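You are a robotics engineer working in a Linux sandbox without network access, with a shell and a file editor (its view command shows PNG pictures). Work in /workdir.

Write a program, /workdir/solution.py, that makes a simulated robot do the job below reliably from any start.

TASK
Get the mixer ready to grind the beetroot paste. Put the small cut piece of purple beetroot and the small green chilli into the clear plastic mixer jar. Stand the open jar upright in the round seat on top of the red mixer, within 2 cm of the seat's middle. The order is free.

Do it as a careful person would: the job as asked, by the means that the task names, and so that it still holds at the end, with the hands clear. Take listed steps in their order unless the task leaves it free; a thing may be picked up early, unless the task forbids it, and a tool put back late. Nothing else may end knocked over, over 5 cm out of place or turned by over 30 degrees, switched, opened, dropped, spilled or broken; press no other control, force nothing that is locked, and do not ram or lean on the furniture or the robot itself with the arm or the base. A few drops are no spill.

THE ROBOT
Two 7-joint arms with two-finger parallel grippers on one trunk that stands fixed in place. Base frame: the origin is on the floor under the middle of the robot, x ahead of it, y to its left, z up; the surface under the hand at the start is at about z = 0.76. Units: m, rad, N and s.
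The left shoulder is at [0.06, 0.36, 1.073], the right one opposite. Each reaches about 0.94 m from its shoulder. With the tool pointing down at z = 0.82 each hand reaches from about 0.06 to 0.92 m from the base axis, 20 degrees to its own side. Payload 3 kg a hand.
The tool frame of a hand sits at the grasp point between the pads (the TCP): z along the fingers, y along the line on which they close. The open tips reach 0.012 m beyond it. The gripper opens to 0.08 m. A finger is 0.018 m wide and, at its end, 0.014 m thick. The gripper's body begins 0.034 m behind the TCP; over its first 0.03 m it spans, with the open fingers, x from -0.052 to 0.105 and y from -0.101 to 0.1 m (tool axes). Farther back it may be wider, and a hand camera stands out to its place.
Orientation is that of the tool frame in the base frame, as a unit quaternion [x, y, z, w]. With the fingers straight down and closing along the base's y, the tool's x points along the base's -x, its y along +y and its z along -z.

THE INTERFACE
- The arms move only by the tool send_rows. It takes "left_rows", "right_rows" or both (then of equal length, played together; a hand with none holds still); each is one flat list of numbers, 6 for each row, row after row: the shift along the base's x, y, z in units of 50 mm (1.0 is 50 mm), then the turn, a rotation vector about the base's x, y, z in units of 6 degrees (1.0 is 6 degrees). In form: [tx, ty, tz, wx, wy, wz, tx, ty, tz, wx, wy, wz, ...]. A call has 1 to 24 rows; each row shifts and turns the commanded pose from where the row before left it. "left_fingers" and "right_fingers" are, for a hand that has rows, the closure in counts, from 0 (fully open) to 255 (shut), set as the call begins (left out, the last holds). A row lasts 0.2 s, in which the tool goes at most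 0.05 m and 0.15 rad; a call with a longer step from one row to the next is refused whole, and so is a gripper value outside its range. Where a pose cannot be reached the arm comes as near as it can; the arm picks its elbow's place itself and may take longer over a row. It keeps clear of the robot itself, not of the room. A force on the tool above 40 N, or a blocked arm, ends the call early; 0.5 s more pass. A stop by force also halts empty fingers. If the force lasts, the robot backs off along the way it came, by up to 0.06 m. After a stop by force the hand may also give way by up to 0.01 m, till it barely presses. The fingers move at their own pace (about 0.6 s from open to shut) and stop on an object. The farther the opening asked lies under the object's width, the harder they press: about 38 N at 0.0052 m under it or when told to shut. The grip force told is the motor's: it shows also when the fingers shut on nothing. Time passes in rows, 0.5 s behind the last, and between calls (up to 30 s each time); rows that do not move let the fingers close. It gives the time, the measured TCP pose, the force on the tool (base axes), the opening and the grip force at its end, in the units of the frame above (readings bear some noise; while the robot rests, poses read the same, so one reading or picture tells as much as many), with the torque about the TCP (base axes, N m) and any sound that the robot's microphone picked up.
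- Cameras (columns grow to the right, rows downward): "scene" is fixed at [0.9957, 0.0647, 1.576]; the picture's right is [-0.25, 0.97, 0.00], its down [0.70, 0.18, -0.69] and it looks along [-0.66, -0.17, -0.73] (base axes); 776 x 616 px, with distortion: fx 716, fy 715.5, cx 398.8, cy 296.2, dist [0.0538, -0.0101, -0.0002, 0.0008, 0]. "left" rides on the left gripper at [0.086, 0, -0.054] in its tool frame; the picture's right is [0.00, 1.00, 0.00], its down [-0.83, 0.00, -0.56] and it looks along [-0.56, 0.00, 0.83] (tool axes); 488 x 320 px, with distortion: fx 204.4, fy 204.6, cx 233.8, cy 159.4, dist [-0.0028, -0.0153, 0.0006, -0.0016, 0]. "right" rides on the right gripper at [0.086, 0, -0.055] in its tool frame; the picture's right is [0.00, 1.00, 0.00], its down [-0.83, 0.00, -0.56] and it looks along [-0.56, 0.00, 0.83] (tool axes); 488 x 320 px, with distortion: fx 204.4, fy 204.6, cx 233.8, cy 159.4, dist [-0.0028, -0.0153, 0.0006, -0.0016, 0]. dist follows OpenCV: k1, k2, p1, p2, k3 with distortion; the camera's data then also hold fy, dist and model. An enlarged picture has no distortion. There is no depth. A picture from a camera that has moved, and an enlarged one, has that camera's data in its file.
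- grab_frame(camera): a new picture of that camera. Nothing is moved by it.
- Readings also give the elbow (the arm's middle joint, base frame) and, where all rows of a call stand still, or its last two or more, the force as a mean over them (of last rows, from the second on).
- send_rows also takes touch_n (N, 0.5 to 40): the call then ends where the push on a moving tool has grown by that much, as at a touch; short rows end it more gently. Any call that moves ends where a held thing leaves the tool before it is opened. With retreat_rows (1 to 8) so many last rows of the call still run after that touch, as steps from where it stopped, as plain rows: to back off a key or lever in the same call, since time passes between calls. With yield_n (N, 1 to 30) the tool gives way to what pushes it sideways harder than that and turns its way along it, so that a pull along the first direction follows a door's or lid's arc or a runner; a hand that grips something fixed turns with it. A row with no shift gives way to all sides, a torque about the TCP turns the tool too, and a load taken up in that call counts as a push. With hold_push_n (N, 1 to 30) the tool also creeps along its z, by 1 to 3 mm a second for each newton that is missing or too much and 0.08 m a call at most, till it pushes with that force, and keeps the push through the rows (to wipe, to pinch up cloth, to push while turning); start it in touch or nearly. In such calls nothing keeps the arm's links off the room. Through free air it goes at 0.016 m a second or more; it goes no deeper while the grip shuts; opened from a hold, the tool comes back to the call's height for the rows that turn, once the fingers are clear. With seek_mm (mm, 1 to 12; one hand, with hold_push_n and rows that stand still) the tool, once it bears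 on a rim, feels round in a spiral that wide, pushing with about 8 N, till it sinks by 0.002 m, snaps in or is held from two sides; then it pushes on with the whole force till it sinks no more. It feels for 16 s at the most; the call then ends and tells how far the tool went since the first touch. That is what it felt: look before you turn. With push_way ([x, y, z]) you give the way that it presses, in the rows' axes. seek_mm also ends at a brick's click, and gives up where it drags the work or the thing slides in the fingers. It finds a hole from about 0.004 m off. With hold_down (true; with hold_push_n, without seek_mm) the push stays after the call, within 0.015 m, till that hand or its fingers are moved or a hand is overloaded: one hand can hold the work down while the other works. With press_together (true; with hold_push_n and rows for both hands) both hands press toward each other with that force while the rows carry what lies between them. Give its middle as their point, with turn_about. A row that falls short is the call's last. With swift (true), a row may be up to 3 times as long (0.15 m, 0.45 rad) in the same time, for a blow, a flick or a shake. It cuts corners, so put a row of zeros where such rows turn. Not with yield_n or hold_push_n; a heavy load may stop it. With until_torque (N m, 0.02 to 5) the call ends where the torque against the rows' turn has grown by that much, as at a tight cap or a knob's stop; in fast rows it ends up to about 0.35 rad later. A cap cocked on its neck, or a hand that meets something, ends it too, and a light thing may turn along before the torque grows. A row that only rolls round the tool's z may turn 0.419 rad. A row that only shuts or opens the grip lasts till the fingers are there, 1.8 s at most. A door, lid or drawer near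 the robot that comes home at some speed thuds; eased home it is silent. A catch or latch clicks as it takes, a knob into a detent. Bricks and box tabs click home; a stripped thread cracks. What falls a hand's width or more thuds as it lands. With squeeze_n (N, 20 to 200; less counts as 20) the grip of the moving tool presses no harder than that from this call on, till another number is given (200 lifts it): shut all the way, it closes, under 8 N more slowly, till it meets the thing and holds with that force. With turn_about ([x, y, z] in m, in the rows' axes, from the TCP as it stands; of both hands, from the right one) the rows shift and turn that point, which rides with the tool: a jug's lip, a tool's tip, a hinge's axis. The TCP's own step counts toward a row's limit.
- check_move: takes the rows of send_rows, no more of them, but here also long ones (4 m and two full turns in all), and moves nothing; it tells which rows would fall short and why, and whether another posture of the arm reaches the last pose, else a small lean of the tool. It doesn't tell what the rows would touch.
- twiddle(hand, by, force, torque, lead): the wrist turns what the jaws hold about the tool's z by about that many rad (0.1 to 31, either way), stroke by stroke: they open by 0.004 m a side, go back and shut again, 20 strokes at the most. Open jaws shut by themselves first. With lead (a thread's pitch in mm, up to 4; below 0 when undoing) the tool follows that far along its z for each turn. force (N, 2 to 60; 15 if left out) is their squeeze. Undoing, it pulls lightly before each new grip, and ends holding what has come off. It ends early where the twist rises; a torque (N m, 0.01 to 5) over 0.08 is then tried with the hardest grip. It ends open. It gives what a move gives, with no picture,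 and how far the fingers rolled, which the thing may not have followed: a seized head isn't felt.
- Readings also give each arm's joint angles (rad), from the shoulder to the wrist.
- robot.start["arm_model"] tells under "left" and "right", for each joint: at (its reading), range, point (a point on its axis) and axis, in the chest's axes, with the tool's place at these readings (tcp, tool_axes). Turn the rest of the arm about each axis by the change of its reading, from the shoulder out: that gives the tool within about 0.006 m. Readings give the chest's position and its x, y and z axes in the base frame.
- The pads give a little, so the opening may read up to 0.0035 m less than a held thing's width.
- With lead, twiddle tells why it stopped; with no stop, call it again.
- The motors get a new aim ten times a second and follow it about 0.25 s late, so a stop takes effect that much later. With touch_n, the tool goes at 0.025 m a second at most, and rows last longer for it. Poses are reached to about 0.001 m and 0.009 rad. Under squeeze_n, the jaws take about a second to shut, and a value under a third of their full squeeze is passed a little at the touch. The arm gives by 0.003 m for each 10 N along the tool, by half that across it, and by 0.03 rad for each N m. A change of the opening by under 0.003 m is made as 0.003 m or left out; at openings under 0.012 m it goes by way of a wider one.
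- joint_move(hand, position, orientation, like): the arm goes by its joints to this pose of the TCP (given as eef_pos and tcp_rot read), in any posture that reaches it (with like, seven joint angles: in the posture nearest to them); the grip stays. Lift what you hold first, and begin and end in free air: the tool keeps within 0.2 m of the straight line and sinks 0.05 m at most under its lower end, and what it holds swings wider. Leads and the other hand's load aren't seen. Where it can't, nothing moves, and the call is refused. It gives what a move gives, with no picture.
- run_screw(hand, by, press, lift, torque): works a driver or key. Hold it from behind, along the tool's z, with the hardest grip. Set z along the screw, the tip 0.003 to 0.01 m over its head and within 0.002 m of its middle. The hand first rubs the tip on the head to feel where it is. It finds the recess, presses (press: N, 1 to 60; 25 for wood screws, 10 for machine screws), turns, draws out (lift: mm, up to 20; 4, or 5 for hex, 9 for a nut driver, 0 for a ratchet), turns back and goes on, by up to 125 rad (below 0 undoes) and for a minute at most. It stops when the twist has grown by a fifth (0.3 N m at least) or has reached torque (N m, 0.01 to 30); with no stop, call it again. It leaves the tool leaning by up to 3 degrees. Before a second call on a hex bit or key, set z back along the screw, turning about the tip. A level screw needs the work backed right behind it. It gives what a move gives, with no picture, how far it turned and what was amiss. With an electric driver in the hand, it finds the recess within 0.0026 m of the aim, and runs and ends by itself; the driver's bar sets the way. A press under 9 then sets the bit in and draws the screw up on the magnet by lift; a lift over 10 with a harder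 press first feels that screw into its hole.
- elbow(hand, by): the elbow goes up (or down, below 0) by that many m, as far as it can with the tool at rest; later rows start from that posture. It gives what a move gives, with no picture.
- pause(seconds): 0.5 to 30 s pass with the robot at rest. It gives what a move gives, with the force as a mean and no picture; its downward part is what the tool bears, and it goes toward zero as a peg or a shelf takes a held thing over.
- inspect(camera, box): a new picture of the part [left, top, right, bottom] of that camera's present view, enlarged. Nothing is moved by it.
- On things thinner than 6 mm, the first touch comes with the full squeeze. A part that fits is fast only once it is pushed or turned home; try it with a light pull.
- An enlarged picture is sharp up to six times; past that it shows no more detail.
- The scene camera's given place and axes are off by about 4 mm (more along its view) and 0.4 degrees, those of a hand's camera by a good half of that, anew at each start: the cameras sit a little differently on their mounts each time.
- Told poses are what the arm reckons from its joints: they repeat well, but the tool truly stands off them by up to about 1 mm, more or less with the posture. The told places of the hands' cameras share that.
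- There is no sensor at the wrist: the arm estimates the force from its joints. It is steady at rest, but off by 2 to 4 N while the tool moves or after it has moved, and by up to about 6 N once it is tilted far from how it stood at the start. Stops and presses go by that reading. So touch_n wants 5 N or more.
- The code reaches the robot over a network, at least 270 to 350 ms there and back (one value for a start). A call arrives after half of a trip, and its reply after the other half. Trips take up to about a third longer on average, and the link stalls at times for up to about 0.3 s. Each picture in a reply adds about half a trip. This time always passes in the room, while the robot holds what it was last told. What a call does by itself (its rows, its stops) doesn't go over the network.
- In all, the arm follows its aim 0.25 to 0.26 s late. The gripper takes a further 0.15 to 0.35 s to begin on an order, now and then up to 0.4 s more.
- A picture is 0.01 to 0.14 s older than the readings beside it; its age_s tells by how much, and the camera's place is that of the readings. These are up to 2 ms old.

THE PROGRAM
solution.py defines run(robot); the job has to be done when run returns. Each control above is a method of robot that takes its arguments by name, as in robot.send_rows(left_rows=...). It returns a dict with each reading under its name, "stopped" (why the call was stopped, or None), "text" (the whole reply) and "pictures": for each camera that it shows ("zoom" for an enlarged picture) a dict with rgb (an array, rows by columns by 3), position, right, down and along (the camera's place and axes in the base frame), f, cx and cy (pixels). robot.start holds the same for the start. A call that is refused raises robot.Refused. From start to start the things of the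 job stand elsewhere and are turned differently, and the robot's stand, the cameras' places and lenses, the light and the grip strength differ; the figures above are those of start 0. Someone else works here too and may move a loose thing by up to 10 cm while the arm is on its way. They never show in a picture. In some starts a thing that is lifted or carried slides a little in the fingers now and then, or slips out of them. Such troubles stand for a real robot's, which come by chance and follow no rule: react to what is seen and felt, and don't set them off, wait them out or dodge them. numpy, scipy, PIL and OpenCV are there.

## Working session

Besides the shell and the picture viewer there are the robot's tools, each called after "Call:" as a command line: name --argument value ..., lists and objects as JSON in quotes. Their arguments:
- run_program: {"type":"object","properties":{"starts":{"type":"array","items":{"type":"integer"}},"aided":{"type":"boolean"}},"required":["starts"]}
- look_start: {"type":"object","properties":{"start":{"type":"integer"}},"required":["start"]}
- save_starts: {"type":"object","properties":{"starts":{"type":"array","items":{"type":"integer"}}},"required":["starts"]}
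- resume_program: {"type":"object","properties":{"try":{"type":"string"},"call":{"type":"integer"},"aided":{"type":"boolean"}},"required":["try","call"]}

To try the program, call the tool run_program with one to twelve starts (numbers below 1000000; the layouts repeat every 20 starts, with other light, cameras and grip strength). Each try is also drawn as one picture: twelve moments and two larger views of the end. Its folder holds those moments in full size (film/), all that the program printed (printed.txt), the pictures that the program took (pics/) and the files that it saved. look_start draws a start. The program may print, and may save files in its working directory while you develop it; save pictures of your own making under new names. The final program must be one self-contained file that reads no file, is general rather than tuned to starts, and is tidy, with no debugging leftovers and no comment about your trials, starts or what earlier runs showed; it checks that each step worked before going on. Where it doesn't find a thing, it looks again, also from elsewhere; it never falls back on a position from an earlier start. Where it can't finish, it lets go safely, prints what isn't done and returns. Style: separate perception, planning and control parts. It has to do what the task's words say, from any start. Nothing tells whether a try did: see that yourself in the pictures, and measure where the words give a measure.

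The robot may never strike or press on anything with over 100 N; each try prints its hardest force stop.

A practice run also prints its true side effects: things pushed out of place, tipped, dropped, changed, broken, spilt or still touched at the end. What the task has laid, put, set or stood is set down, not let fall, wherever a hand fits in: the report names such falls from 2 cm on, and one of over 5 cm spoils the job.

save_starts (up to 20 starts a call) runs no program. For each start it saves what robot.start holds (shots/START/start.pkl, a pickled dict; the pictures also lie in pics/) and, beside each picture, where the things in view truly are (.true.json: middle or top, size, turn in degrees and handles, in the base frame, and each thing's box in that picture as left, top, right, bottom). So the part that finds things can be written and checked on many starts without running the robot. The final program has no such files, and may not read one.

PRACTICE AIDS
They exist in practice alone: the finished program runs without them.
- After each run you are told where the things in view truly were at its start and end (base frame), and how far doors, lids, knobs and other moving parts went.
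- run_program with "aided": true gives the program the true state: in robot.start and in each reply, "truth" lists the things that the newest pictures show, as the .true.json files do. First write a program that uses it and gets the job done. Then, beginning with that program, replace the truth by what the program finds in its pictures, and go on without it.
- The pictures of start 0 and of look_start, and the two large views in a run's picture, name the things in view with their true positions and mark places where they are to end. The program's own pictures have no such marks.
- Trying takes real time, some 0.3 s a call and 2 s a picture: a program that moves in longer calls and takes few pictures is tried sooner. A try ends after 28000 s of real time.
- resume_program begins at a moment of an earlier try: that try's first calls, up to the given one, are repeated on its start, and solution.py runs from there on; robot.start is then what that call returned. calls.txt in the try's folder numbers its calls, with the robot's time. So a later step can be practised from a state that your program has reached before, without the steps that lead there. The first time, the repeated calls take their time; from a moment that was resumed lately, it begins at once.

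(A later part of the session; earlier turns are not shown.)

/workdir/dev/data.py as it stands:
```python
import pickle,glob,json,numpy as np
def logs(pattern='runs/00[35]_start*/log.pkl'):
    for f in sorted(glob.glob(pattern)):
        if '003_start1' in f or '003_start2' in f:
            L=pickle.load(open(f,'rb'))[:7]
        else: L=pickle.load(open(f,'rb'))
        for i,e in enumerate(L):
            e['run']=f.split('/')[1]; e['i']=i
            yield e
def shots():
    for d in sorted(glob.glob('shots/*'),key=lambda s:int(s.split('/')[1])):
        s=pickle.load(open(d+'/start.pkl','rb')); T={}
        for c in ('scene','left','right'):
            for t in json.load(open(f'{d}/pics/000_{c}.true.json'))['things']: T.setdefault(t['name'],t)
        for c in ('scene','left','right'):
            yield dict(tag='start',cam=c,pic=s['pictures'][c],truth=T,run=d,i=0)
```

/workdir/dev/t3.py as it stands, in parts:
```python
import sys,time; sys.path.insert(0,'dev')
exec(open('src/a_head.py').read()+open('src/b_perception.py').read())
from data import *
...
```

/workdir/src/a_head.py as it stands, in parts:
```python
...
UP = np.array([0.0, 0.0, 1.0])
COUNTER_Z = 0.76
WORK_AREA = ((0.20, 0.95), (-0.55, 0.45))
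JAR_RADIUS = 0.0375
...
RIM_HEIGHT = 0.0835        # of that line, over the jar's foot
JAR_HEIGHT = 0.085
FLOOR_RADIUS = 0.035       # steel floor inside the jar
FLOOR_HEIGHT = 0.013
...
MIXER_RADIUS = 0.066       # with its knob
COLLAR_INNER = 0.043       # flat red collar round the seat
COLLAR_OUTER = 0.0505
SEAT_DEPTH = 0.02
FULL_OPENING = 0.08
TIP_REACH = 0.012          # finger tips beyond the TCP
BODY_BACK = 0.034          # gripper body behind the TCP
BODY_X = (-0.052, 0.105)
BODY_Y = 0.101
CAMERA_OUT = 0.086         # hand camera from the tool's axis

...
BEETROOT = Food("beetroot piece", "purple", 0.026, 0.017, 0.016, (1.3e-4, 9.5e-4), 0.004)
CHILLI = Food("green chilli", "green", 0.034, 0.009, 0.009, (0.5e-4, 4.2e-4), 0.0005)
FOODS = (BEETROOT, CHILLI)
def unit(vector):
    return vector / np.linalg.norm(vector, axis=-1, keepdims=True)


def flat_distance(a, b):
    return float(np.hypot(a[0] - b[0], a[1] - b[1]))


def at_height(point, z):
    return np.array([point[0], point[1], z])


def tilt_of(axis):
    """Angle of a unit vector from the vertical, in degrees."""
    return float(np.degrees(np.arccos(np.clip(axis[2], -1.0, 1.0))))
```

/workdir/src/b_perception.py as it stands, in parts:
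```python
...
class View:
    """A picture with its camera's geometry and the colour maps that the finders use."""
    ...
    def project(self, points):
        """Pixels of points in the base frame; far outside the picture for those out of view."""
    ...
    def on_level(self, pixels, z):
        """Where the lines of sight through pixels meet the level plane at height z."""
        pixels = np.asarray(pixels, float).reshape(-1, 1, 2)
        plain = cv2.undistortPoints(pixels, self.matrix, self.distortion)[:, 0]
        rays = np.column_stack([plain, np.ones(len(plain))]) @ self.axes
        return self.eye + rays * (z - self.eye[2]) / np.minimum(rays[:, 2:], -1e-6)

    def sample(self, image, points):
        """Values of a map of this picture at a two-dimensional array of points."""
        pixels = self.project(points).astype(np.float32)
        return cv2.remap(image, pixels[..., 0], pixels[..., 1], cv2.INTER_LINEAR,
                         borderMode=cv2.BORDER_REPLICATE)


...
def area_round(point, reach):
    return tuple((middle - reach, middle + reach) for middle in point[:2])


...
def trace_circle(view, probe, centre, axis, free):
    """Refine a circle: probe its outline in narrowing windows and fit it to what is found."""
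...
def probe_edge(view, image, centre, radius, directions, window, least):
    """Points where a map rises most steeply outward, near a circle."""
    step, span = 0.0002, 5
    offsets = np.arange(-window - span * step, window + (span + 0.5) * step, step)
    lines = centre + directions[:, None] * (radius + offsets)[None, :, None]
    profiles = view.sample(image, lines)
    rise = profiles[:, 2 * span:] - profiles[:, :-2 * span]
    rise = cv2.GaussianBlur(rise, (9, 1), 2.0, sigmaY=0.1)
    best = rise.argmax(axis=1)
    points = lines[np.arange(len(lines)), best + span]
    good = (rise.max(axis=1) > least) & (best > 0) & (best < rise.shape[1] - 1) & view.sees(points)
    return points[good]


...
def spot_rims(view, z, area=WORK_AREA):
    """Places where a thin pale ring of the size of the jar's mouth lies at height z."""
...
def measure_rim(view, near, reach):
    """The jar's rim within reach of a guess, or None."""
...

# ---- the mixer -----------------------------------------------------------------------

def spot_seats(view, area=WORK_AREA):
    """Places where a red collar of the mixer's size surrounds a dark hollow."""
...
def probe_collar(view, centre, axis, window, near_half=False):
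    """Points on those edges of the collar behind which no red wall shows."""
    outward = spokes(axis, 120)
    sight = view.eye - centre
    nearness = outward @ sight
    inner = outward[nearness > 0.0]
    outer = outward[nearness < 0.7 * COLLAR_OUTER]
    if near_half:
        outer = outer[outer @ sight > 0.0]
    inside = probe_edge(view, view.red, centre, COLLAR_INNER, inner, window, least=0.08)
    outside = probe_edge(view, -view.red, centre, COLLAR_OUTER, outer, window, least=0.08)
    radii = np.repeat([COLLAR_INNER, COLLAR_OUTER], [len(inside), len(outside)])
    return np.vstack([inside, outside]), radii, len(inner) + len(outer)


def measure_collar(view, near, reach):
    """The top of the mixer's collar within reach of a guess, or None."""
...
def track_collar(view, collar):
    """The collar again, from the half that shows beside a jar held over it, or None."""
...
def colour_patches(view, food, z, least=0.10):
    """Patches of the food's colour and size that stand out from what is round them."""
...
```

View /workdir/out/a.png

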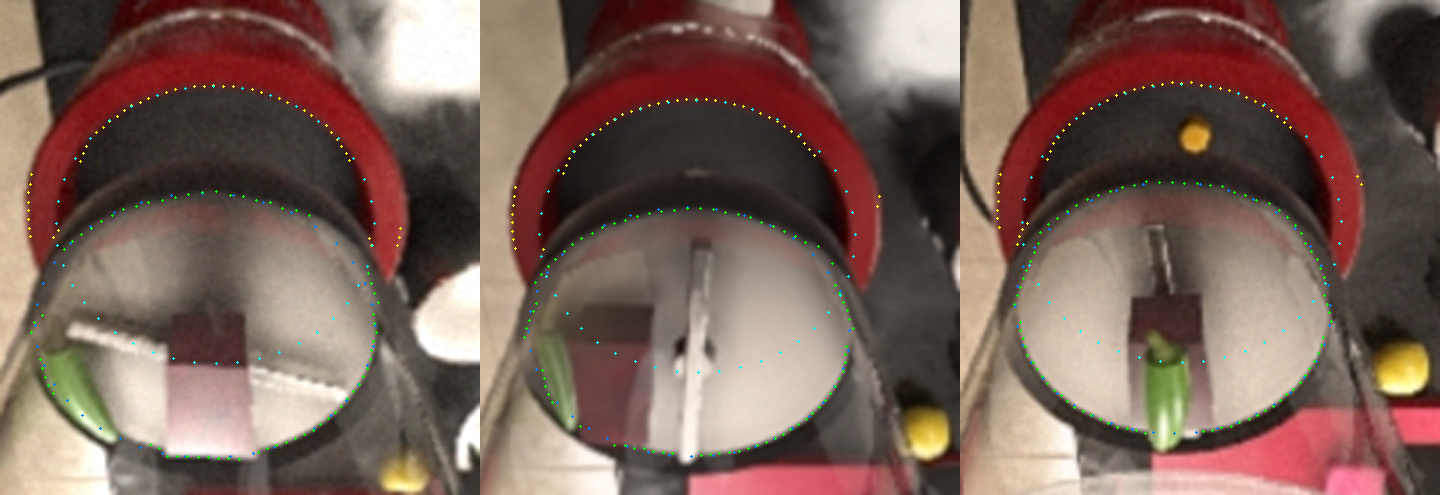

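```bash
cd /workdir; python3 - <<'E'
s=open('src/b_perception.py').read()
s=s.replace("""    inner = outward[nearness > 0.0]
    outer = outward[nearness < 0.7 * COLLAR_OUTER]
""","""    inner = outward[nearness > 1.1 * COLLAR_INNER]
    outer = outward[nearness < 0.6 * COLLAR_OUTER]
""")
s=s.replace("""    step, span = 0.0002, 5
""","""    if len(directions) == 0:
        return np.zeros((0, 3))
    step, span = 0.0002, 5
""")
s=s.replace('''# ---- the mixer ---''','''def measure_held_floor(view, expected, tool):
    """The floor of a held jar, which may have slid or swung from where it is expected, or None."""
    best = trace_circle(view, probe_floor, expected, UP, free=3)
    if best.support < 0.55:
        shifts = [(swing, 0.0, slide) for slide in (0.0, 0.01, 0.02, 0.03)
                  for swing in (0.0, -0.008, 0.008, -0.016, 0.016)]
        fits = [trace_circle(view, probe_floor, expected + tool.apply(shift), UP, free=3) for shift in shifts]
        best = max(fits, key=lambda fit: fit.support)
    return best if best.support > 0.4 else None


# ---- the mixer ---''')
s=s.rstrip('\n')+'''


def in_area(point, area):
    return all(low <= value <= high for value, (low, high) in zip(point, area))


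def likeness(patch, food):
    """How much a patch looks like the food, from 0 to about 1."""
    misfit = np.log(patch.area / (food.length * food.width))
    too_long = max(patch.length / food.length - 1.5, 0.0)
    return float(np.clip(patch.contrast / 0.2, 0.0, 1.0) * np.exp(-misfit ** 2 - 4.0 * too_long ** 2))


def spot_food(views, food, area=WORK_AREA):
    """Places where the food may lie, best first; what several views agree on ranks highest."""
    z = COUNTER_Z + food.height / 2 + 0.003
    seen = [[(patch.centre, likeness(patch, food)) for patch in colour_patches(view, food, z)
             if in_area(patch.centre, area)] for view in views]

    def agreement(place):
        return sum(max([weight for other, weight in sights if flat_distance(place, other) < 0.025], default=0.0)
                   for sights in seen)

    places = [place for sights in seen for place, weight in sights if weight > 0.15]
    return sorted(places, key=agreement, reverse=True)[:4]


def measure_food(view, food, near, reach):
    """The patch most like the food within reach of a guess, or None."""
    patches = [patch for patch in colour_patches(view, food, near[2])
               if flat_distance(patch.centre, near) < reach and likeness(patch, food) > 0.25]
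    return max(patches, key=lambda patch: likeness(patch, food), default=None)


def triangulate(sightings):
    """The point nearest to lines of sight, given as (eye, point), and by how much they miss it."""
    across = [np.eye(3) - np.outer(unit(point - eye), unit(point - eye)) for eye, point in sightings]
    eyes = [eye for eye, _ in sightings]
    point = np.linalg.solve(sum(across), sum(part @ eye for part, eye in zip(across, eyes)))
    return point, max(np.linalg.norm(part @ (point - eye)) for part, eye in zip(across, eyes))


def food_is_at(view, food, centre, heading):
    """Whether the food's colour shows all along the line where it is thought to lie."""
    along = np.array([np.cos(np.radians(heading)), np.sin(np.radians(heading)), 0.0])
    line = centre + np.linspace(-0.25, 0.25, 9)[:, None] * food.length * along
    band = line[:, None] + np.linspace(-0.002, 0.002, 3)[None, :, None] * np.cross(UP, along)
    return bool(np.mean(view.sample(view.colours[food.colour], band).max(axis=1) > 0.07) > 0.85)


def foods_in_jar(view, rim):
    """The foods whose colour shows on the floor of the jar."""
    step = 0.001
    ticks = np.arange(-FLOOR_RADIUS, FLOOR_RADIUS + step, step)
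    offsets = np.stack(np.meshgrid(ticks, ticks, [0.0], indexing="ij"), axis=-1)[:, :, 0]
    inside = np.linalg.norm(offsets, axis=-1) < FLOOR_RADIUS - 0.002
    points = rim.centre - (RIM_HEIGHT - FLOOR_HEIGHT - 0.003) * rim.axis + offsets
    found = set()
    for food in FOODS:
        mask = (view.sample(view.colours[food.colour], points) > 0.09) & inside
        solid = cv2.morphologyEx(mask.astype(np.uint8), cv2.MORPH_OPEN, np.ones((3, 3), np.uint8))
        if solid.sum() * step ** 2 > 0.1 * food.length * food.width:
            found.add(food)
    return found


'''
open('src/b_perception.py','w').write(s)
E
cat > src/c_planning.py <<'E'
# ======================================================================================
# Planning
# ======================================================================================

TRAVEL_Z = 1.04            # clears everything on the counter, also the jar on the mixer
ARM_REACH = 0.79           # level distance from the shoulder, with the tool pointing down
SHOULDERS = {"left": (0.06, 0.36), "right": (0.06, -0.36)}
SIDES = {"left": 1.0, "right": -1.0}


def leaning(axis):
    """The least rotation that takes the vertical to an axis."""
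    pivot = np.cross(UP, axis)
    return Rotation.from_rotvec(pivot / np.sinc(np.radians(tilt_of(axis)) / np.pi))


def tool_rotation(yaw, axis=UP):
    """The tool pointing down along an axis; at yaw 0 it closes along y, its camera toward the robot."""
    return leaning(axis) * Rotation.from_euler("z", yaw, degrees=True) * Rotation.from_quat([0, 1, 0, 0])


def parking_place(side):
    return np.array([0.42, 0.42 * SIDES[side], 1.14])


def survey_poses(side):
    """Places and yaws from which a hand's camera covers the counter."""
    sign = SIDES[side]
    return [(np.array([x, sign * y, 1.10]), sign * yaw)
            for x, y, yaw in ((0.36, 0.05, 0), (0.55, 0.05, 0), (0.62, 0.15, -90), (0.40, 0.25, 0), (0.5, 0.0, -120))]


def strain(side, places):
    """Share of an arm's reach that the farthest of some places takes."""
    return max(flat_distance(place, SHOULDERS[side]) for place in places) / ARM_REACH


def side_for(places):
    """The hand that reaches some places most easily."""
    return min(SIDES, key=lambda side: strain(side, places))


@dataclass
class Obstacle:
    centre: np.ndarray
    radius: float
    top: float


def body_clearance(position, yaw, obstacles):
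    """Least gap between the gripper's body, with its camera, and upright round obstacles."""
    gap = np.inf
    for obstacle in obstacles:
        if obstacle.top > position[2] + BODY_BACK - 0.005:
            x, y, _ = tool_rotation(yaw).inv().apply(obstacle.centre - position)
            for (low, high), half_width in BODY_OUTLINE:
                outside = np.hypot(max(low - x, x - high, 0.0), max(abs(y) - half_width, 0.0))
                gap = min(gap, outside - obstacle.radius)
    return gap


def clear_yaws(position, obstacles):
    """Yaws for working at a round thing, those with room that need little turning first."""
    def cost(yaw):
        return abs(yaw) / 90.0 + 50.0 * max(0.04 - body_clearance(position, yaw, obstacles), 0.0)

    return sorted(np.arange(-90.0, 91.0, 15.0), key=cost)


def food_yaws(side, food, position, heading, obstacles, blocked):
    """Yaws for gripping a food across its long side, best first.

    The camera is kept toward the open middle of the counter, and yaws near those at which the
    hand has met something come last.
    """
    skews = (0, -12, 12, -24, 24) if food is CHILLI else (0, -12, 12, -24, 24, 90)
    options = []
    for skew in skews:
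        for half_turns in range(-2, 3):
            yaw = heading + skew + 180.0 * half_turns
            gap = body_clearance(position, yaw, obstacles)
            if abs(yaw) < 170.0 and gap > 0.004:
                cost = min(abs(skew), 48) / 12.0 + abs(yaw - 45.0 * SIDES[side]) / 45.0
                cost += 100.0 * max(0.02 - gap, 0.0) + sum(5.0 for other in blocked if abs(yaw - other) < 18.0)
                options.append((cost, yaw))
    return [yaw for _, yaw in sorted(options)]


def carry_height(start, end, obstacles):
    """Lowest height at which the fingers and a small load pass over what lies near the way."""
    way = np.linspace(start, end, 20)
    tops = [obstacle.top for obstacle in obstacles
            if min(flat_distance(point, obstacle.centre) for point in way) < obstacle.radius + BODY_HALF_LENGTH]
    return max(tops + [COUNTER_Z + JAR_HEIGHT]) + 0.06


def release_depth(opening):
    """How far under the jar's mouth the TCP may go for the flaring fingers to open this wide."""
    spare = 0.004
    return float(np.clip((0.0445 - opening - spare) / 1.2, 0.004, 0.026))


E
python3 - <<'E'
s=open('/workdir/src/a_head.py').read()
s=s.replace("""BODY_X = (-0.052, 0.105)
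BODY_Y = 0.101
""","""BODY_HALF_LENGTH = 0.101
BODY_OUTLINE = (((-0.035, 0.035), BODY_HALF_LENGTH),   # (span along the tool's x, half width): housing,
                ((-0.052, 0.052), 0.05),               # wrist
                ((0.0, 0.105), 0.025))                 # and camera
""")
open('/workdir/src/a_head.py','w').write(s)
E
cat > src/d_control.py <<'E'
# ======================================================================================
# Control
# ======================================================================================

FREE_STEP = 0.045          # longest row in free air, m
CARRY_STEP = 0.03          # with something in the hand
GUARDED_STEP = 0.005       # where something might be in the way
TOUCH_STEP = 0.0015        # where a touch is expected
TURN_STEP = 7.5            # degrees
MAX_ROWS = 24


class Trouble(Exception):
    """A step did not work out. The job may look again and repeat it."""


class Hand:
    """One arm with its gripper and camera."""

    def __init__(self, robot, side):
        self.robot = robot
        self.side = side
        self.readings = robot.start
        self.camera_offset = None      # true place of the camera less its told place, in tool axes
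        self.held_opening = None       # opening at which the present load was gripped
        self.taken_from = None         # place and yaw at which it was gripped

    @property
    def position(self):
        return np.array(self.readings[f"{self.side}_eef_pos"], float)

    @property
    def rotation(self):
        return Rotation.from_quat(self.readings[f"{self.side}_tcp_rot"])

    @property
    def axis(self):
        return -self.rotation.as_matrix()[:, 2]

    @property
    def yaw(self):
        backward = (leaning(self.axis).inv() * self.rotation).as_matrix()[:, 0]
        return float(np.degrees(np.arctan2(-backward[1], -backward[0])))

    @property
    def opening(self):
        return float(self.readings[f"{self.side}_opening"])

    def look(self):
        picture = self.robot.grab_frame(camera=self.side)["pictures"][self.side]
        offset = np.zeros(3) if self.camera_offset is None else self.camera_offset
        return View(picture, self.rotation.apply(offset))

    def _rows(self, position, yaw, axis, shares):
        """Rows that pass the given shares of the straight way to a pose."""
        shift, turn, lean = position - self.position, yaw - self.yaw, axis - self.axis
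        rotations = [tool_rotation(self.yaw + share * turn, unit(self.axis + share * lean)) for share in shares]
        return np.array([[*(shift * (shares[row + 1] - shares[row]) / 0.05),
                          *((rotations[row + 1] * rotations[row].inv()).as_rotvec(degrees=True) / 6.0)]
                         for row in range(len(shares) - 1)])

    def _send(self, rows, **options):
        """Play rows; False if they were cut short."""
        for part in np.array_split(rows, -(-len(rows) // MAX_ROWS)):
            self.readings = self.robot.send_rows(**{f"{self.side}_rows": part.ravel().tolist()}, **options)
            if self.readings["stopped"]:
                return False
        return True

    def _row_count(self, position, yaw, axis, step):
        turn = abs(yaw - self.yaw) + np.degrees(np.linalg.norm(axis - self.axis))
        return max(np.linalg.norm(position - self.position) / step, turn / TURN_STEP, 0.1)

    def can_reach(self, position, yaw):
        above = self._rows(at_height(position, self.position[2]), yaw, UP, np.linspace(0.0, 1.0, 5))
        down = [0.0, 0.0, (position[2] - self.position[2]) / 0.05, 0.0, 0.0, 0.0]
        reply = self.robot.check_move(**{f"{self.side}_rows": above.ravel().tolist() + down})
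        return "every row is in reach" in reply["text"]

    def move(self, position, yaw=None, axis=UP, step=None):
        """Go to a pose through free air, starting and ending softly."""
        yaw = self.yaw if yaw is None else yaw
        step = step or (FREE_STEP if self.held_opening is None else CARRY_STEP)
        count = int(np.ceil(1.5 * self._row_count(position, yaw, axis, step)))
        time = np.linspace(0.0, 1.0, count + 1)
        arrived = self._send(self._rows(position, yaw, axis, time * time * (3.0 - 2.0 * time)))
        self.check_load()
        if not arrived:
            raise Trouble(f"the {self.side} hand was stopped: {self.readings['stopped']}")
        if np.linalg.norm(position - self.position) > 0.015:
            raise Trouble(f"the {self.side} hand cannot reach {np.round(position, 2)}")

    def travel(self, position, yaw=None, height=TRAVEL_Z):
        """Go up to a safe height, across, and down to a place in free air."""
        if flat_distance(position, self.position) > 0.05:
            if self.position[2] < height - 0.005:
                self.move(at_height(self.position, height))
            if position[2] < height - 0.005:
                self.move(at_height(position, height), yaw)
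        elif self.position[2] < position[2] - 0.02:
            self.move(at_height(self.position, position[2]))
        self.move(position, yaw)

    def lower(self, position, step=GUARDED_STEP, force=6.0):
        """Go slowly to a place, stopping at a touch; True if nothing was touched."""
        count = int(np.ceil(self._row_count(position, self.yaw, self.axis, step)))
        rows = self._rows(position, self.yaw, self.axis, np.linspace(0.0, 1.0, count + 1))
        arrived = self._send(rows, touch_n=force)
        self.check_load()
        return arrived

    def set_opening(self, opening):
        """Open or narrow the fingers; False if something is in their way."""
        self.held_opening = None
        if abs(opening - self.opening) > 0.001:
            counts = int(np.clip(round(255 * (1.0 - opening / FULL_OPENING)), 0, 255))
            self._send(np.zeros((2, 6)), **{f"{self.side}_fingers": counts})
        return abs(opening - self.opening) < 0.002

    def grip(self, force, least, most):
        """Shut the fingers; True if they stop at an opening between least and most."""
        self._send(np.zeros((1, 6)), squeeze_n=force, **{f"{self.side}_fingers": 255})
        self._send(np.zeros((1, 6)))
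        if not least < self.opening < most:
            return False
        self.held_opening, self.taken_from = self.opening, (self.position, self.yaw)
        return True

    def check_load(self):
        if self.held_opening is not None and self.opening < 0.4 * self.held_opening:
            self.held_opening = None
            raise Slipped(self.position)

    def put_back(self):
        """Set the load down where it was taken from."""
        position, yaw = self.taken_from
        self.travel(position + 0.04 * UP, yaw)
        self.lower(position - 0.003 * UP, step=0.003)
        self.set_opening(min(self.opening + 0.015, FULL_OPENING))

    def rise(self):
        if self.position[2] < TRAVEL_Z - 0.005:
            self.move(at_height(self.position, TRAVEL_Z))

    def park(self):
        if np.linalg.norm(parking_place(self.side) - self.position) > 0.02:
            self.travel(parking_place(self.side), 0.0)


class Slipped(Trouble):
    def __init__(self, position):
        super().__init__("the load slipped out of the fingers")
        self.position = position


E
cat > src/e_job.py <<'E'
# ======================================================================================
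# The job
# ======================================================================================

JAR = "mixer jar"
MIXER = "mixer"
RIM_ON_COUNTER = COUNTER_Z + RIM_HEIGHT
LOOK_OVER_RIM = 0.085
TRIES = 4


class Finder:
    """Keeps where things were last seen in this run, and finds them again with the cameras."""

    def __init__(self, robot):
        self.robot = robot
        self.places = {}
        views = [View(robot.start["pictures"][camera]) for camera in ("scene", "left", "right")]
        for thing in (JAR, MIXER, *FOODS):
            places = self._spot(thing, views)
            if places:
                self.places[thing] = places[0]

    def _spot(self, thing, views):
        if thing in FOODS:
            return spot_food(views, thing)
        if thing == MIXER:
            return [place for view in views for place in spot_seats(view)]
        places = [place for view in views for place in spot_rims(view, RIM_ON_COUNTER)]
        if MIXER in self.places:
            top = self.places[MIXER]
            level = top[2] - SEAT_DEPTH + RIM_HEIGHT
            places += [place for view in views for place in spot_rims(view, level, area_round(top, 0.03))]
        return places

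    def _guesses(self, hand, thing):
        """Places to look at closely, each with how far from it the thing may be."""
        if thing in self.places:
            yield self.places[thing], 0.12
        for pose in [None, *survey_poses(hand.side), (parking_place(hand.side), 0.0)]:
            if pose is not None:
                hand.travel(*pose)
            scene = View(self.robot.grab_frame(camera="scene")["pictures"]["scene"])
            for place in self._spot(thing, [scene, hand.look()]):
                yield place, 0.04

    def _search(self, hand, thing, examine):
        """Examine one guess after another till the thing is there."""
        rejected = []
        for place, reach in self._guesses(hand, thing):
            if strain(hand.side, [place]) > 1.0 or any(flat_distance(place, other) < 0.02 for other in rejected):
                continue
            found = examine(place, reach)
            if found is not None:
                self.places[thing] = found.centre
                return found
            if reach < 0.1:
                rejected.append(place)
        raise Trouble(f"the {getattr(thing, 'name', thing)} was not found")

    def obstacles(self, without=None):
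        known = []
        if MIXER in self.places:
            known.append(Obstacle(self.places[MIXER], MIXER_RADIUS, self.places[MIXER][2]))
        if JAR in self.places and without != JAR:
            known.append(Obstacle(self.places[JAR], JAR_RADIUS, self.places[JAR][2] + 0.002))
        return known

    def jar(self, hand):
        """Bring a hand over the jar and return its rim."""
        def examine(place, reach):
            if flat_distance(place, hand.position) > 0.03:
                hand.travel(at_height(place, max(TRAVEL_Z, place[2] + LOOK_OVER_RIM)), 0.0)
                near = spot_rims(hand.look(), place[2], area_round(place, reach))
                if not near:
                    return None
                place = near[0]
            for _ in range(3):
                hand.travel(place + LOOK_OVER_RIM * UP, 0.0)
                rim = measure_rim(hand.look(), place, reach)
                if rim is None or flat_distance(rim.centre, place) < 0.01:
                    break
                place = rim.centre
            if rim is not None and hand.camera_offset is None:
                rim = self._calibrate(hand, rim)
            return rim

        return self._search(hand, JAR, examine)

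    @staticmethod
    def _calibrate(hand, rim):
        """Learn where the hand's camera sits by seeing the jar's rim from two sides."""
        for _ in range(3):
            over, first = hand.position, hand.rotation.as_matrix()
            hand.move(over, -90.0 * SIDES[hand.side])
            second, turned = hand.rotation.as_matrix(), measure_rim(hand.look(), rim.centre, 0.03)
            hand.move(over, 0.0)
            again = measure_rim(hand.look(), rim.centre, 0.12)
            if again is None:
                return None
            if turned is not None and flat_distance(again.centre, rim.centre) < 0.001:
                offset = np.linalg.solve((second - first)[:2, :2], (rim.centre - turned.centre)[:2])
                too_high = (rim.centre[2] + turned.centre[2]) / 2 - RIM_ON_COUNTER
                if np.linalg.norm(offset) < 0.012:
                    hand.camera_offset = np.array([*offset, too_high if abs(too_high) < 0.009 else 0.0])
                    again.centre += hand.rotation.apply(hand.camera_offset)
                    return again
            hand.move(again.centre + LOOK_OVER_RIM * UP)
            rim = measure_rim(hand.look(), again.centre, 0.03) or again
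        return rim

    def collar(self, hand):
        """Bring a hand over the mixer and return the top of its collar."""
        def examine(place, reach):
            for _ in range(3):
                hand.travel(at_height(place, TRAVEL_Z), 0.0)
                collar = measure_collar(hand.look(), place, reach)
                if collar is None or flat_distance(collar.centre, place) < 0.02:
                    break
                place = collar.centre
            return collar

        return self._search(hand, MIXER, examine)

    def food(self, hand, food):
        """Look at a food from nearly straight above and from the side; return its outline."""
        def examine(place, reach):
            for _ in range(3):
                hand.travel(at_height(place + (0.035, 0.0, 0.0), 1.0), 0.0)
                above = hand.look()
                patch = measure_food(above, food, place, reach)
                if patch is None:
                    return None
                if flat_distance(patch.centre, place) < 0.025:
                    break
                place, reach = patch.centre, 0.03
            hand.move(at_height(patch.centre - (0.02, 0.0, 0.0), 0.99), 45.0 * SIDES[hand.side])
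            aside = hand.look()
            second = measure_food(aside, food, patch.centre, 0.03)
            if second is None:
                return None
            centre, miss = triangulate([(above.eye, patch.centre), (aside.eye, second.centre)])
            if miss > 0.003 or not COUNTER_Z - 0.01 < centre[2] < COUNTER_Z + 0.06:
                return None
            patch.centre = above.on_level(above.project(centre), max(centre[2], COUNTER_Z + food.height / 2))[0]
            return patch

        return self._search(hand, food, examine)


class Job:
    def __init__(self, robot):
        self.robot = robot
        self.hands = {side: Hand(robot, side) for side in SIDES}
        self.finder = Finder(robot)
        self.in_jar = set()
        self.seated = False

    def unfinished(self):
        steps = [f"the {food.name} is not in the jar" for food in FOODS if food not in self.in_jar]
        return steps + ([] if self.seated else ["the jar does not stand in the mixer's seat"])

    def do(self):
        """Fill the jar and mount it; a second round makes up for what the first has left."""
        for _ in range(2):
            for food in FOODS:
                self._attempt(lambda: food in self.in_jar, lambda: self.load(food), food)
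            self._attempt(lambda: self.seated, self.mount, JAR)

    def _attempt(self, done, step, thing):
        for _ in range(TRIES):
            if done():
                return
            try:
                step()
            except (Trouble, self.robot.Refused) as trouble:
                print(f"{getattr(thing, 'name', thing)}: {trouble}")
                if isinstance(trouble, Slipped):
                    level = RIM_ON_COUNTER if thing == JAR else COUNTER_Z + thing.height / 2
                    self.finder.places[thing] = at_height(trouble.position, level)
                self.free_hands()

    def free_hands(self, park=False):
        """Set down whatever is held and lift the hands clear."""
        for hand in self.hands.values():
            try:
                if hand.held_opening is not None:
                    hand.put_back()
                hand.rise()
                if park:
                    hand.park()
            except (Trouble, self.robot.Refused) as trouble:
                print(f"while clearing the {hand.side} hand: {trouble}")

    def _hand_for(self, things, default):
        """The hand that best reaches some things, with the other one out of its way."""
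        places = [self.finder.places[thing] for thing in things if thing in self.finder.places]
        side = side_for(places) if len(places) == len(things) else default
        for other in self.hands.values():
            if other.side != side:
                other.park()
        return self.hands[side]

    def _look_into_jar(self, hand, expected):
        """Find the jar and note what lies in it, from more sides if an expected food is hidden."""
        rim = self.finder.jar(hand)
        seen = foods_in_jar(hand.look(), rim)
        for yaw in (-60.0, -120.0):
            if not expected <= seen:
                hand.move(rim.centre + 1.3 * LOOK_OVER_RIM * UP, yaw * SIDES[hand.side])
                seen |= foods_in_jar(hand.look(), rim)
        self.in_jar = seen
        return rim

    # ---- food into the jar -----------------------------------------------------------

    def load(self, food):
        hand = self._hand_for([food, JAR], default="left")
        self._look_into_jar(hand, self.in_jar)
        if food in self.in_jar:
            return
        self._pick_food(hand, food)
        self._put_into_jar(hand)
        self._look_into_jar(hand, self.in_jar | {food})
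        if food not in self.in_jar:
            raise Trouble("it does not show in the jar")
        print(f"the {food.name} is in the jar")

    def _pick_food(self, hand, food):
        blocked = []
        for _ in range(5):
            patch = self.finder.food(hand, food)
            grasp = at_height(patch.centre, patch.centre[2] - food.height / 2 + TIP_REACH)
            yaws = food_yaws(hand.side, food, grasp, patch.heading, self.finder.obstacles(), blocked)
            yaw = next((yaw for yaw in yaws if hand.can_reach(grasp, yaw)), None)
            if yaw is None:
                raise Trouble("there is no room to grip it")
            outcome = self._close_on_food(hand, food, patch, yaw)
            if outcome == "gripped":
                return
            print(f"{food.name}: {outcome}; looking again")
            if outcome != "it has moved":
                blocked.append(yaw)
        raise Trouble("it could not be gripped")

    @staticmethod
    def _close_on_food(hand, food, patch, yaw):
        """Go down round a food, checking on the way that it is still there, and grip it."""
        centre = patch.centre
        skew = np.radians(yaw - patch.heading)
        span = food.width * abs(np.cos(skew)) + min(food.length * abs(np.sin(skew)), food.length)
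        hand.set_opening(span + 0.013)
        hand.move(at_height(centre, 0.95), yaw)
        for gap in (0.06, 0.006):
            if not hand.lower(centre + (food.height / 2 + TIP_REACH + gap) * UP):
                return "something is in the way"
            if not food_is_at(hand.look(), food, centre, patch.heading):
                return "it has moved"
        lowest = at_height(centre, COUNTER_Z + TIP_REACH - 0.004)
        hand.lower(lowest, step=TOUCH_STEP, force=5.0)
        if hand.position[2] - TIP_REACH > COUNTER_Z + 0.0055:
            hand.move(hand.position + 0.002 * UP)
            hand.set_opening(span + 0.005)
            hand.lower(lowest, step=TOUCH_STEP, force=5.0)
        surface = hand.position[2] - TIP_REACH
        if surface > centre[2] + 0.004:
            return "the fingers do not get down beside it"
        gap = min(food.tip_gap, max(centre[2] - surface - 0.003, 0.0))
        if gap > 0.001:
            hand.move(at_height(centre, hand.position[2] + gap))
        if not hand.grip(20.0, 0.4 * food.width, food.length + 0.004):
            hand.set_opening(span + 0.005)
            return "the grip missed"
        return "gripped"

    def _put_into_jar(self, hand):
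        """Carry the held food to the jar and let it go as deep inside as the fingers fit."""
        place = self.finder.places[JAR]
        yaw = clear_yaws(place - 0.02 * UP, self.finder.obstacles(without=JAR))[0]
        height = carry_height(hand.position, place, self.finder.obstacles())
        hand.travel(at_height(place, height), yaw, height)
        rim = self._hover_over_jar(hand, yaw, gap=0.032)
        opening = hand.opening + 0.005
        mouth = rim.centre + (JAR_HEIGHT - RIM_HEIGHT) * rim.axis
        if not hand.lower(mouth - release_depth(opening) * rim.axis, step=0.004, force=5.0):
            hand.move(hand.position + 0.004 * UP)
            if hand.position[2] > mouth[2] - 0.002:
                raise Trouble("the fingers do not get into the jar")
        if not hand.set_opening(opening):
            hand.set_opening(opening - 0.008)
            hand.move(hand.position + 0.006 * UP)
            hand.set_opening(opening)
        hand.move(at_height(hand.position, mouth[2] + 0.002), step=0.01)
        hand.set_opening(opening + 0.01)
        hand.move(rim.centre + LOOK_OVER_RIM * UP)

    def _hover_over_jar(self, hand, yaw, gap):
        """Centre the hand just over the jar's mouth, following the jar if it is moved."""
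        place = self.finder.places[JAR]
        for _ in range(6):
            rim = measure_rim(hand.look(), place, 0.12)
            if rim is None:
                hand.move(at_height(hand.position, place[2] + 0.16))
                rim = measure_rim(hand.look(), place, 0.12) or self.finder.jar(hand)
            place = self.finder.places[JAR] = rim.centre
            error = place + gap * UP - hand.position
            if np.hypot(error[0], error[1]) < 0.001 and abs(error[2]) < 0.003:
                return rim
            if np.hypot(error[0], error[1]) > 0.015:
                yaw = clear_yaws(place - 0.02 * UP, self.finder.obstacles(without=JAR))[0]
                hand.travel(place + LOOK_OVER_RIM * UP, yaw, height=place[2] + LOOK_OVER_RIM)
            hand.move(place + gap * UP, yaw, step=0.02)
        if np.linalg.norm(error) > 0.003:
            raise Trouble("the hand does not come to rest over the jar")
        return rim

    # ---- jar onto the mixer ----------------------------------------------------------

    def mount(self):
        hand = self._hand_for([JAR, MIXER], default="right")
        hand.set_opening(FULL_OPENING)
        rim = self._look_into_jar(hand, self.in_jar)
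        if self._stands_in_seat(rim):
            self.seated = True
            return
        collar = self.finder.collar(hand)
        floor = self._pick_jar(hand)
        self._set_into_seat(hand, collar, floor)
        self.seated = self._stands_in_seat(self._look_into_jar(hand, self.in_jar))
        if not self.seated:
            raise Trouble("it does not stand right in the seat")
        print("the jar stands in the mixer's seat")

    def _stands_in_seat(self, rim):
        if MIXER not in self.finder.places:
            return False
        seat = self.finder.places[MIXER] - SEAT_DEPTH * UP
        foot = rim.centre - RIM_HEIGHT * rim.axis
        print("seat check", np.round(foot - seat, 4))
        return flat_distance(foot, seat) < 0.012 and abs(foot[2] - seat[2]) < 0.005 and tilt_of(rim.axis) < 5.0

    def _pick_jar(self, hand):
        """Grip the jar across its mouth; returns where its floor is in the tool's frame."""
        for _ in range(3):
            rim = self.finder.jar(hand)
            yaw = clear_yaws(rim.centre - 0.02 * UP, self.finder.obstacles(without=JAR))[0]
            rim = self._hover_over_jar(hand, yaw, gap=TIP_REACH + 0.009)
            if hand.lower(rim.centre - 0.023 * UP, step=0.004, force=5.0):
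                if hand.grip(40.0, 2 * JAR_RADIUS - 0.005, 2 * JAR_RADIUS + 0.003):
                    floor = rim.centre - (RIM_HEIGHT - FLOOR_HEIGHT) * rim.axis
                    return hand.rotation.inv().apply(floor - hand.position) * (1.0, 0.0, 1.0)
                hand.set_opening(FULL_OPENING)
            print("mixer jar: the grip missed; looking again")
            hand.move(at_height(hand.position, rim.centre[2] + LOOK_OVER_RIM), step=0.02)
        raise Trouble("it could not be gripped")

    def _set_into_seat(self, hand, collar, floor):
        """Carry the held jar over the seat, line it up by sight and lower it till it stands."""
        height = collar.centre[2] + floor[2] + FLOOR_HEIGHT + 0.035
        hand.travel(at_height(collar.centre, height), hand.yaw, height)
        for _ in range(3):
            foot, collar, floor = self._line_up_over_seat(hand, collar, floor)
            seat_z = collar.centre[2] - SEAT_DEPTH
            reach = hand.position[2] - foot[2]
            hand.lower(hand.position + at_height(collar.centre, seat_z - 0.008) - foot, step=0.002, force=6.0)
            print("touch", round(hand.position[2] - reach - seat_z, 4))
            if hand.position[2] - reach < seat_z + 0.007:
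                break
            print("mixer jar: it does not sink into the seat; lining it up again")
            hand.move(at_height(hand.position, height), axis=hand.axis, step=0.01)
        else:
            raise Trouble("it does not go into the seat")
        hand.set_opening(FULL_OPENING)
        self.finder.places[JAR] = at_height(collar.centre, seat_z + RIM_HEIGHT)
        hand.move(hand.position + 0.05 * hand.axis, axis=hand.axis, step=0.01)

    def _line_up_over_seat(self, hand, collar, floor):
        """Hold the jar upright with its foot just over the seat's middle."""
        for _ in range(6):
            view = hand.look()
            seen = measure_held_floor(view, hand.position + hand.rotation.apply(floor), hand.rotation)
            if seen is not None:
                floor = hand.rotation.inv().apply(seen.centre - hand.position)
            tracked = track_collar(view, collar)
            print("lineup", seen and (np.round(floor, 4), round(seen.support, 2)), tracked and (np.round(tracked.centre - collar.centre, 4), round(tracked.support, 2)))
            if tracked is None:
                hand.travel(at_height(collar.centre + (0.0, 0.12, 0.0), hand.position[2] + 0.02))
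                tracked = measure_collar(hand.look(), collar.centre, 0.12)
                if tracked is None:
                    raise Trouble("the mixer's seat is out of sight")
            collar = tracked
            self.finder.places[MIXER] = collar.centre
            downward = unit(floor) if tilt_of(unit(floor)) > 5.0 else UP
            foot_in_tool = floor + FLOOR_HEIGHT * downward
            foot = hand.position + hand.rotation.apply(foot_in_tool)
            error = collar.centre + 0.022 * UP - foot
            if np.hypot(error[0], error[1]) < 0.0012 and abs(error[2]) < 0.016:
                if tilt_of(-hand.rotation.apply(downward)) < 2.0:
                    break
            axis = leaning(-tool_rotation(hand.yaw).apply(downward)).inv().apply(UP)
            target = collar.centre + 0.022 * UP - tool_rotation(hand.yaw, axis).apply(foot_in_tool)
            hand.move(target, axis=axis, step=0.02)
        return hand.position + hand.rotation.apply(foot_in_tool), collar, floor


def run(robot):
    job = Job(robot)
    try:
        job.do()
    finally:
        job.free_hands(park=True)
    for step in job.unfinished():
        print(f"Not done: {step}")
    if not job.unfinished():
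        print("Done: the jar stands in the mixer's seat with the beetroot and the chilli in it")
E
cat > dev/tail.py <<'E'


# ---- dev logging ----
import sys as _sys, traceback as _tb
_run = run
class _Spy:
    def __init__(s, r): s._r = r; s.start = r.start; s.Refused = r.Refused; s.n = 0
    def __getattr__(s, name):
        f = getattr(s._r, name)
        def g(**k):
            rep = f(**k); s.n += 1
            fr = [x.name for x in _tb.extract_stack()[:-1] if x.name not in ('g','_send','<lambda>','<module>','run','do','_attempt','<genexpr>')][-3:]
            if name == 'send_rows':
                h = 'left' if 'left_rows' in k else 'right'
                extra = [l for l in rep['text'].split('\n') if not l.startswith(('left','right','time','chest','stopped'))]
                print(f"  #{s.n} t{rep['time']:.0f} {h[0]} {rep[h+'_eef_pos']} o{rep[h+'_opening']} F{rep[h+'_contact_force']} {'/'.join(fr)} {str(rep['stopped'] or '')[:90]} {extra or ''}")
            else:
                print(f"  #{s.n} {name} {k.get('camera','')} {'/'.join(fr)} {rep['text'][:200] if name=='check_move' else ''}")
            return rep
        return g
def run(robot):
    out = _sys.stdout; _sys.stdout = open('log.txt', 'w', buffering=1)
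    try: _run(_Spy(robot))
    except Exception: _tb.print_exc(file=_sys.stdout); raise
    finally:
        _sys.stdout.close(); _sys.stdout = out
        print(''.join(l for l in open('log.txt') if not l.startswith(('  #','lineup','seat check','touch','the ','DBG')))[-600:])
E
cat > dev/build.sh <<'E'
#!/bin/bash
cd /workdir; cat src/[a-e]_*.py > solution.py; [ "$1" = final ] || cat dev/tail.py >> solution.py; python3 -m py_compile solution.py && wc -l solution.py
E
chmod +x dev/build.sh; dev/build.sh; cat > dev/t4.py <<'E'
import sys,time; sys.path.insert(0,'dev')
exec(''.join(open(f).read() for f in sorted(__import__('glob').glob('src/[a-e]_*.py'))))
from data import *
class R: pass
S=list(shots())
for e in S:
    if e['cam']!='scene': continue
    r=R(); r.start=pickle.load(open(e['run']+'/start.pkl','rb')); t=time.time(); f=Finder(r); T=e['truth']
    tr={JAR:T['mixer jar']['centre'],MIXER:T['mixer seat']['top'],BEETROOT:T['beetroot piece']['centre'],CHILLI:T['green chilli']['centre']}
    print(e['run'][6:],[int(1000*flat_distance(f.places[k],v)) if k in f.places else None for k,v in tr.items()],round(time.time()-t,1),end=' | ')
E
python3 dev/t4.py
```

```text
1166 solution.py
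0 [10, 10, 11, 8] 1.8 | 1 [14, 5, 12, 14] 1.7 | 2 [3, 5, 1, 3] 1.5 | 3 [8, 6, 9, 9] 1.6 | 4 [4, 5, 6, 6] 1.5 | 5 [4, 2, 9, 4] 1.4 | 6 [8, 4, 13, 12] 1.4 | 7 [5, 7, 9, 5] 1.4 | 8 [10, 7, 10, 10] 1.6 | 9 [12, 12, 13, 10] 1.5 | 10 [4, 2, 3, 3] 1.6 | 11 [7, 5, 4, 8] 2.2 | 12 [13, 10, 4, 10] 2.2 | 13 [10, 7, 8, 9] 2.3 | 14 [7, 4, 6, 6] 1.9 | 15 [9, 4, 8, 6] 1.6 | 16 [9, 9, 10, 8] 1.7 | 17 [11, 11, 7, 10] 1.5 | 18 [2, 1, 5, 1] 1.7 | 19 [7, 6, 9, 9] 1.7 | 
```

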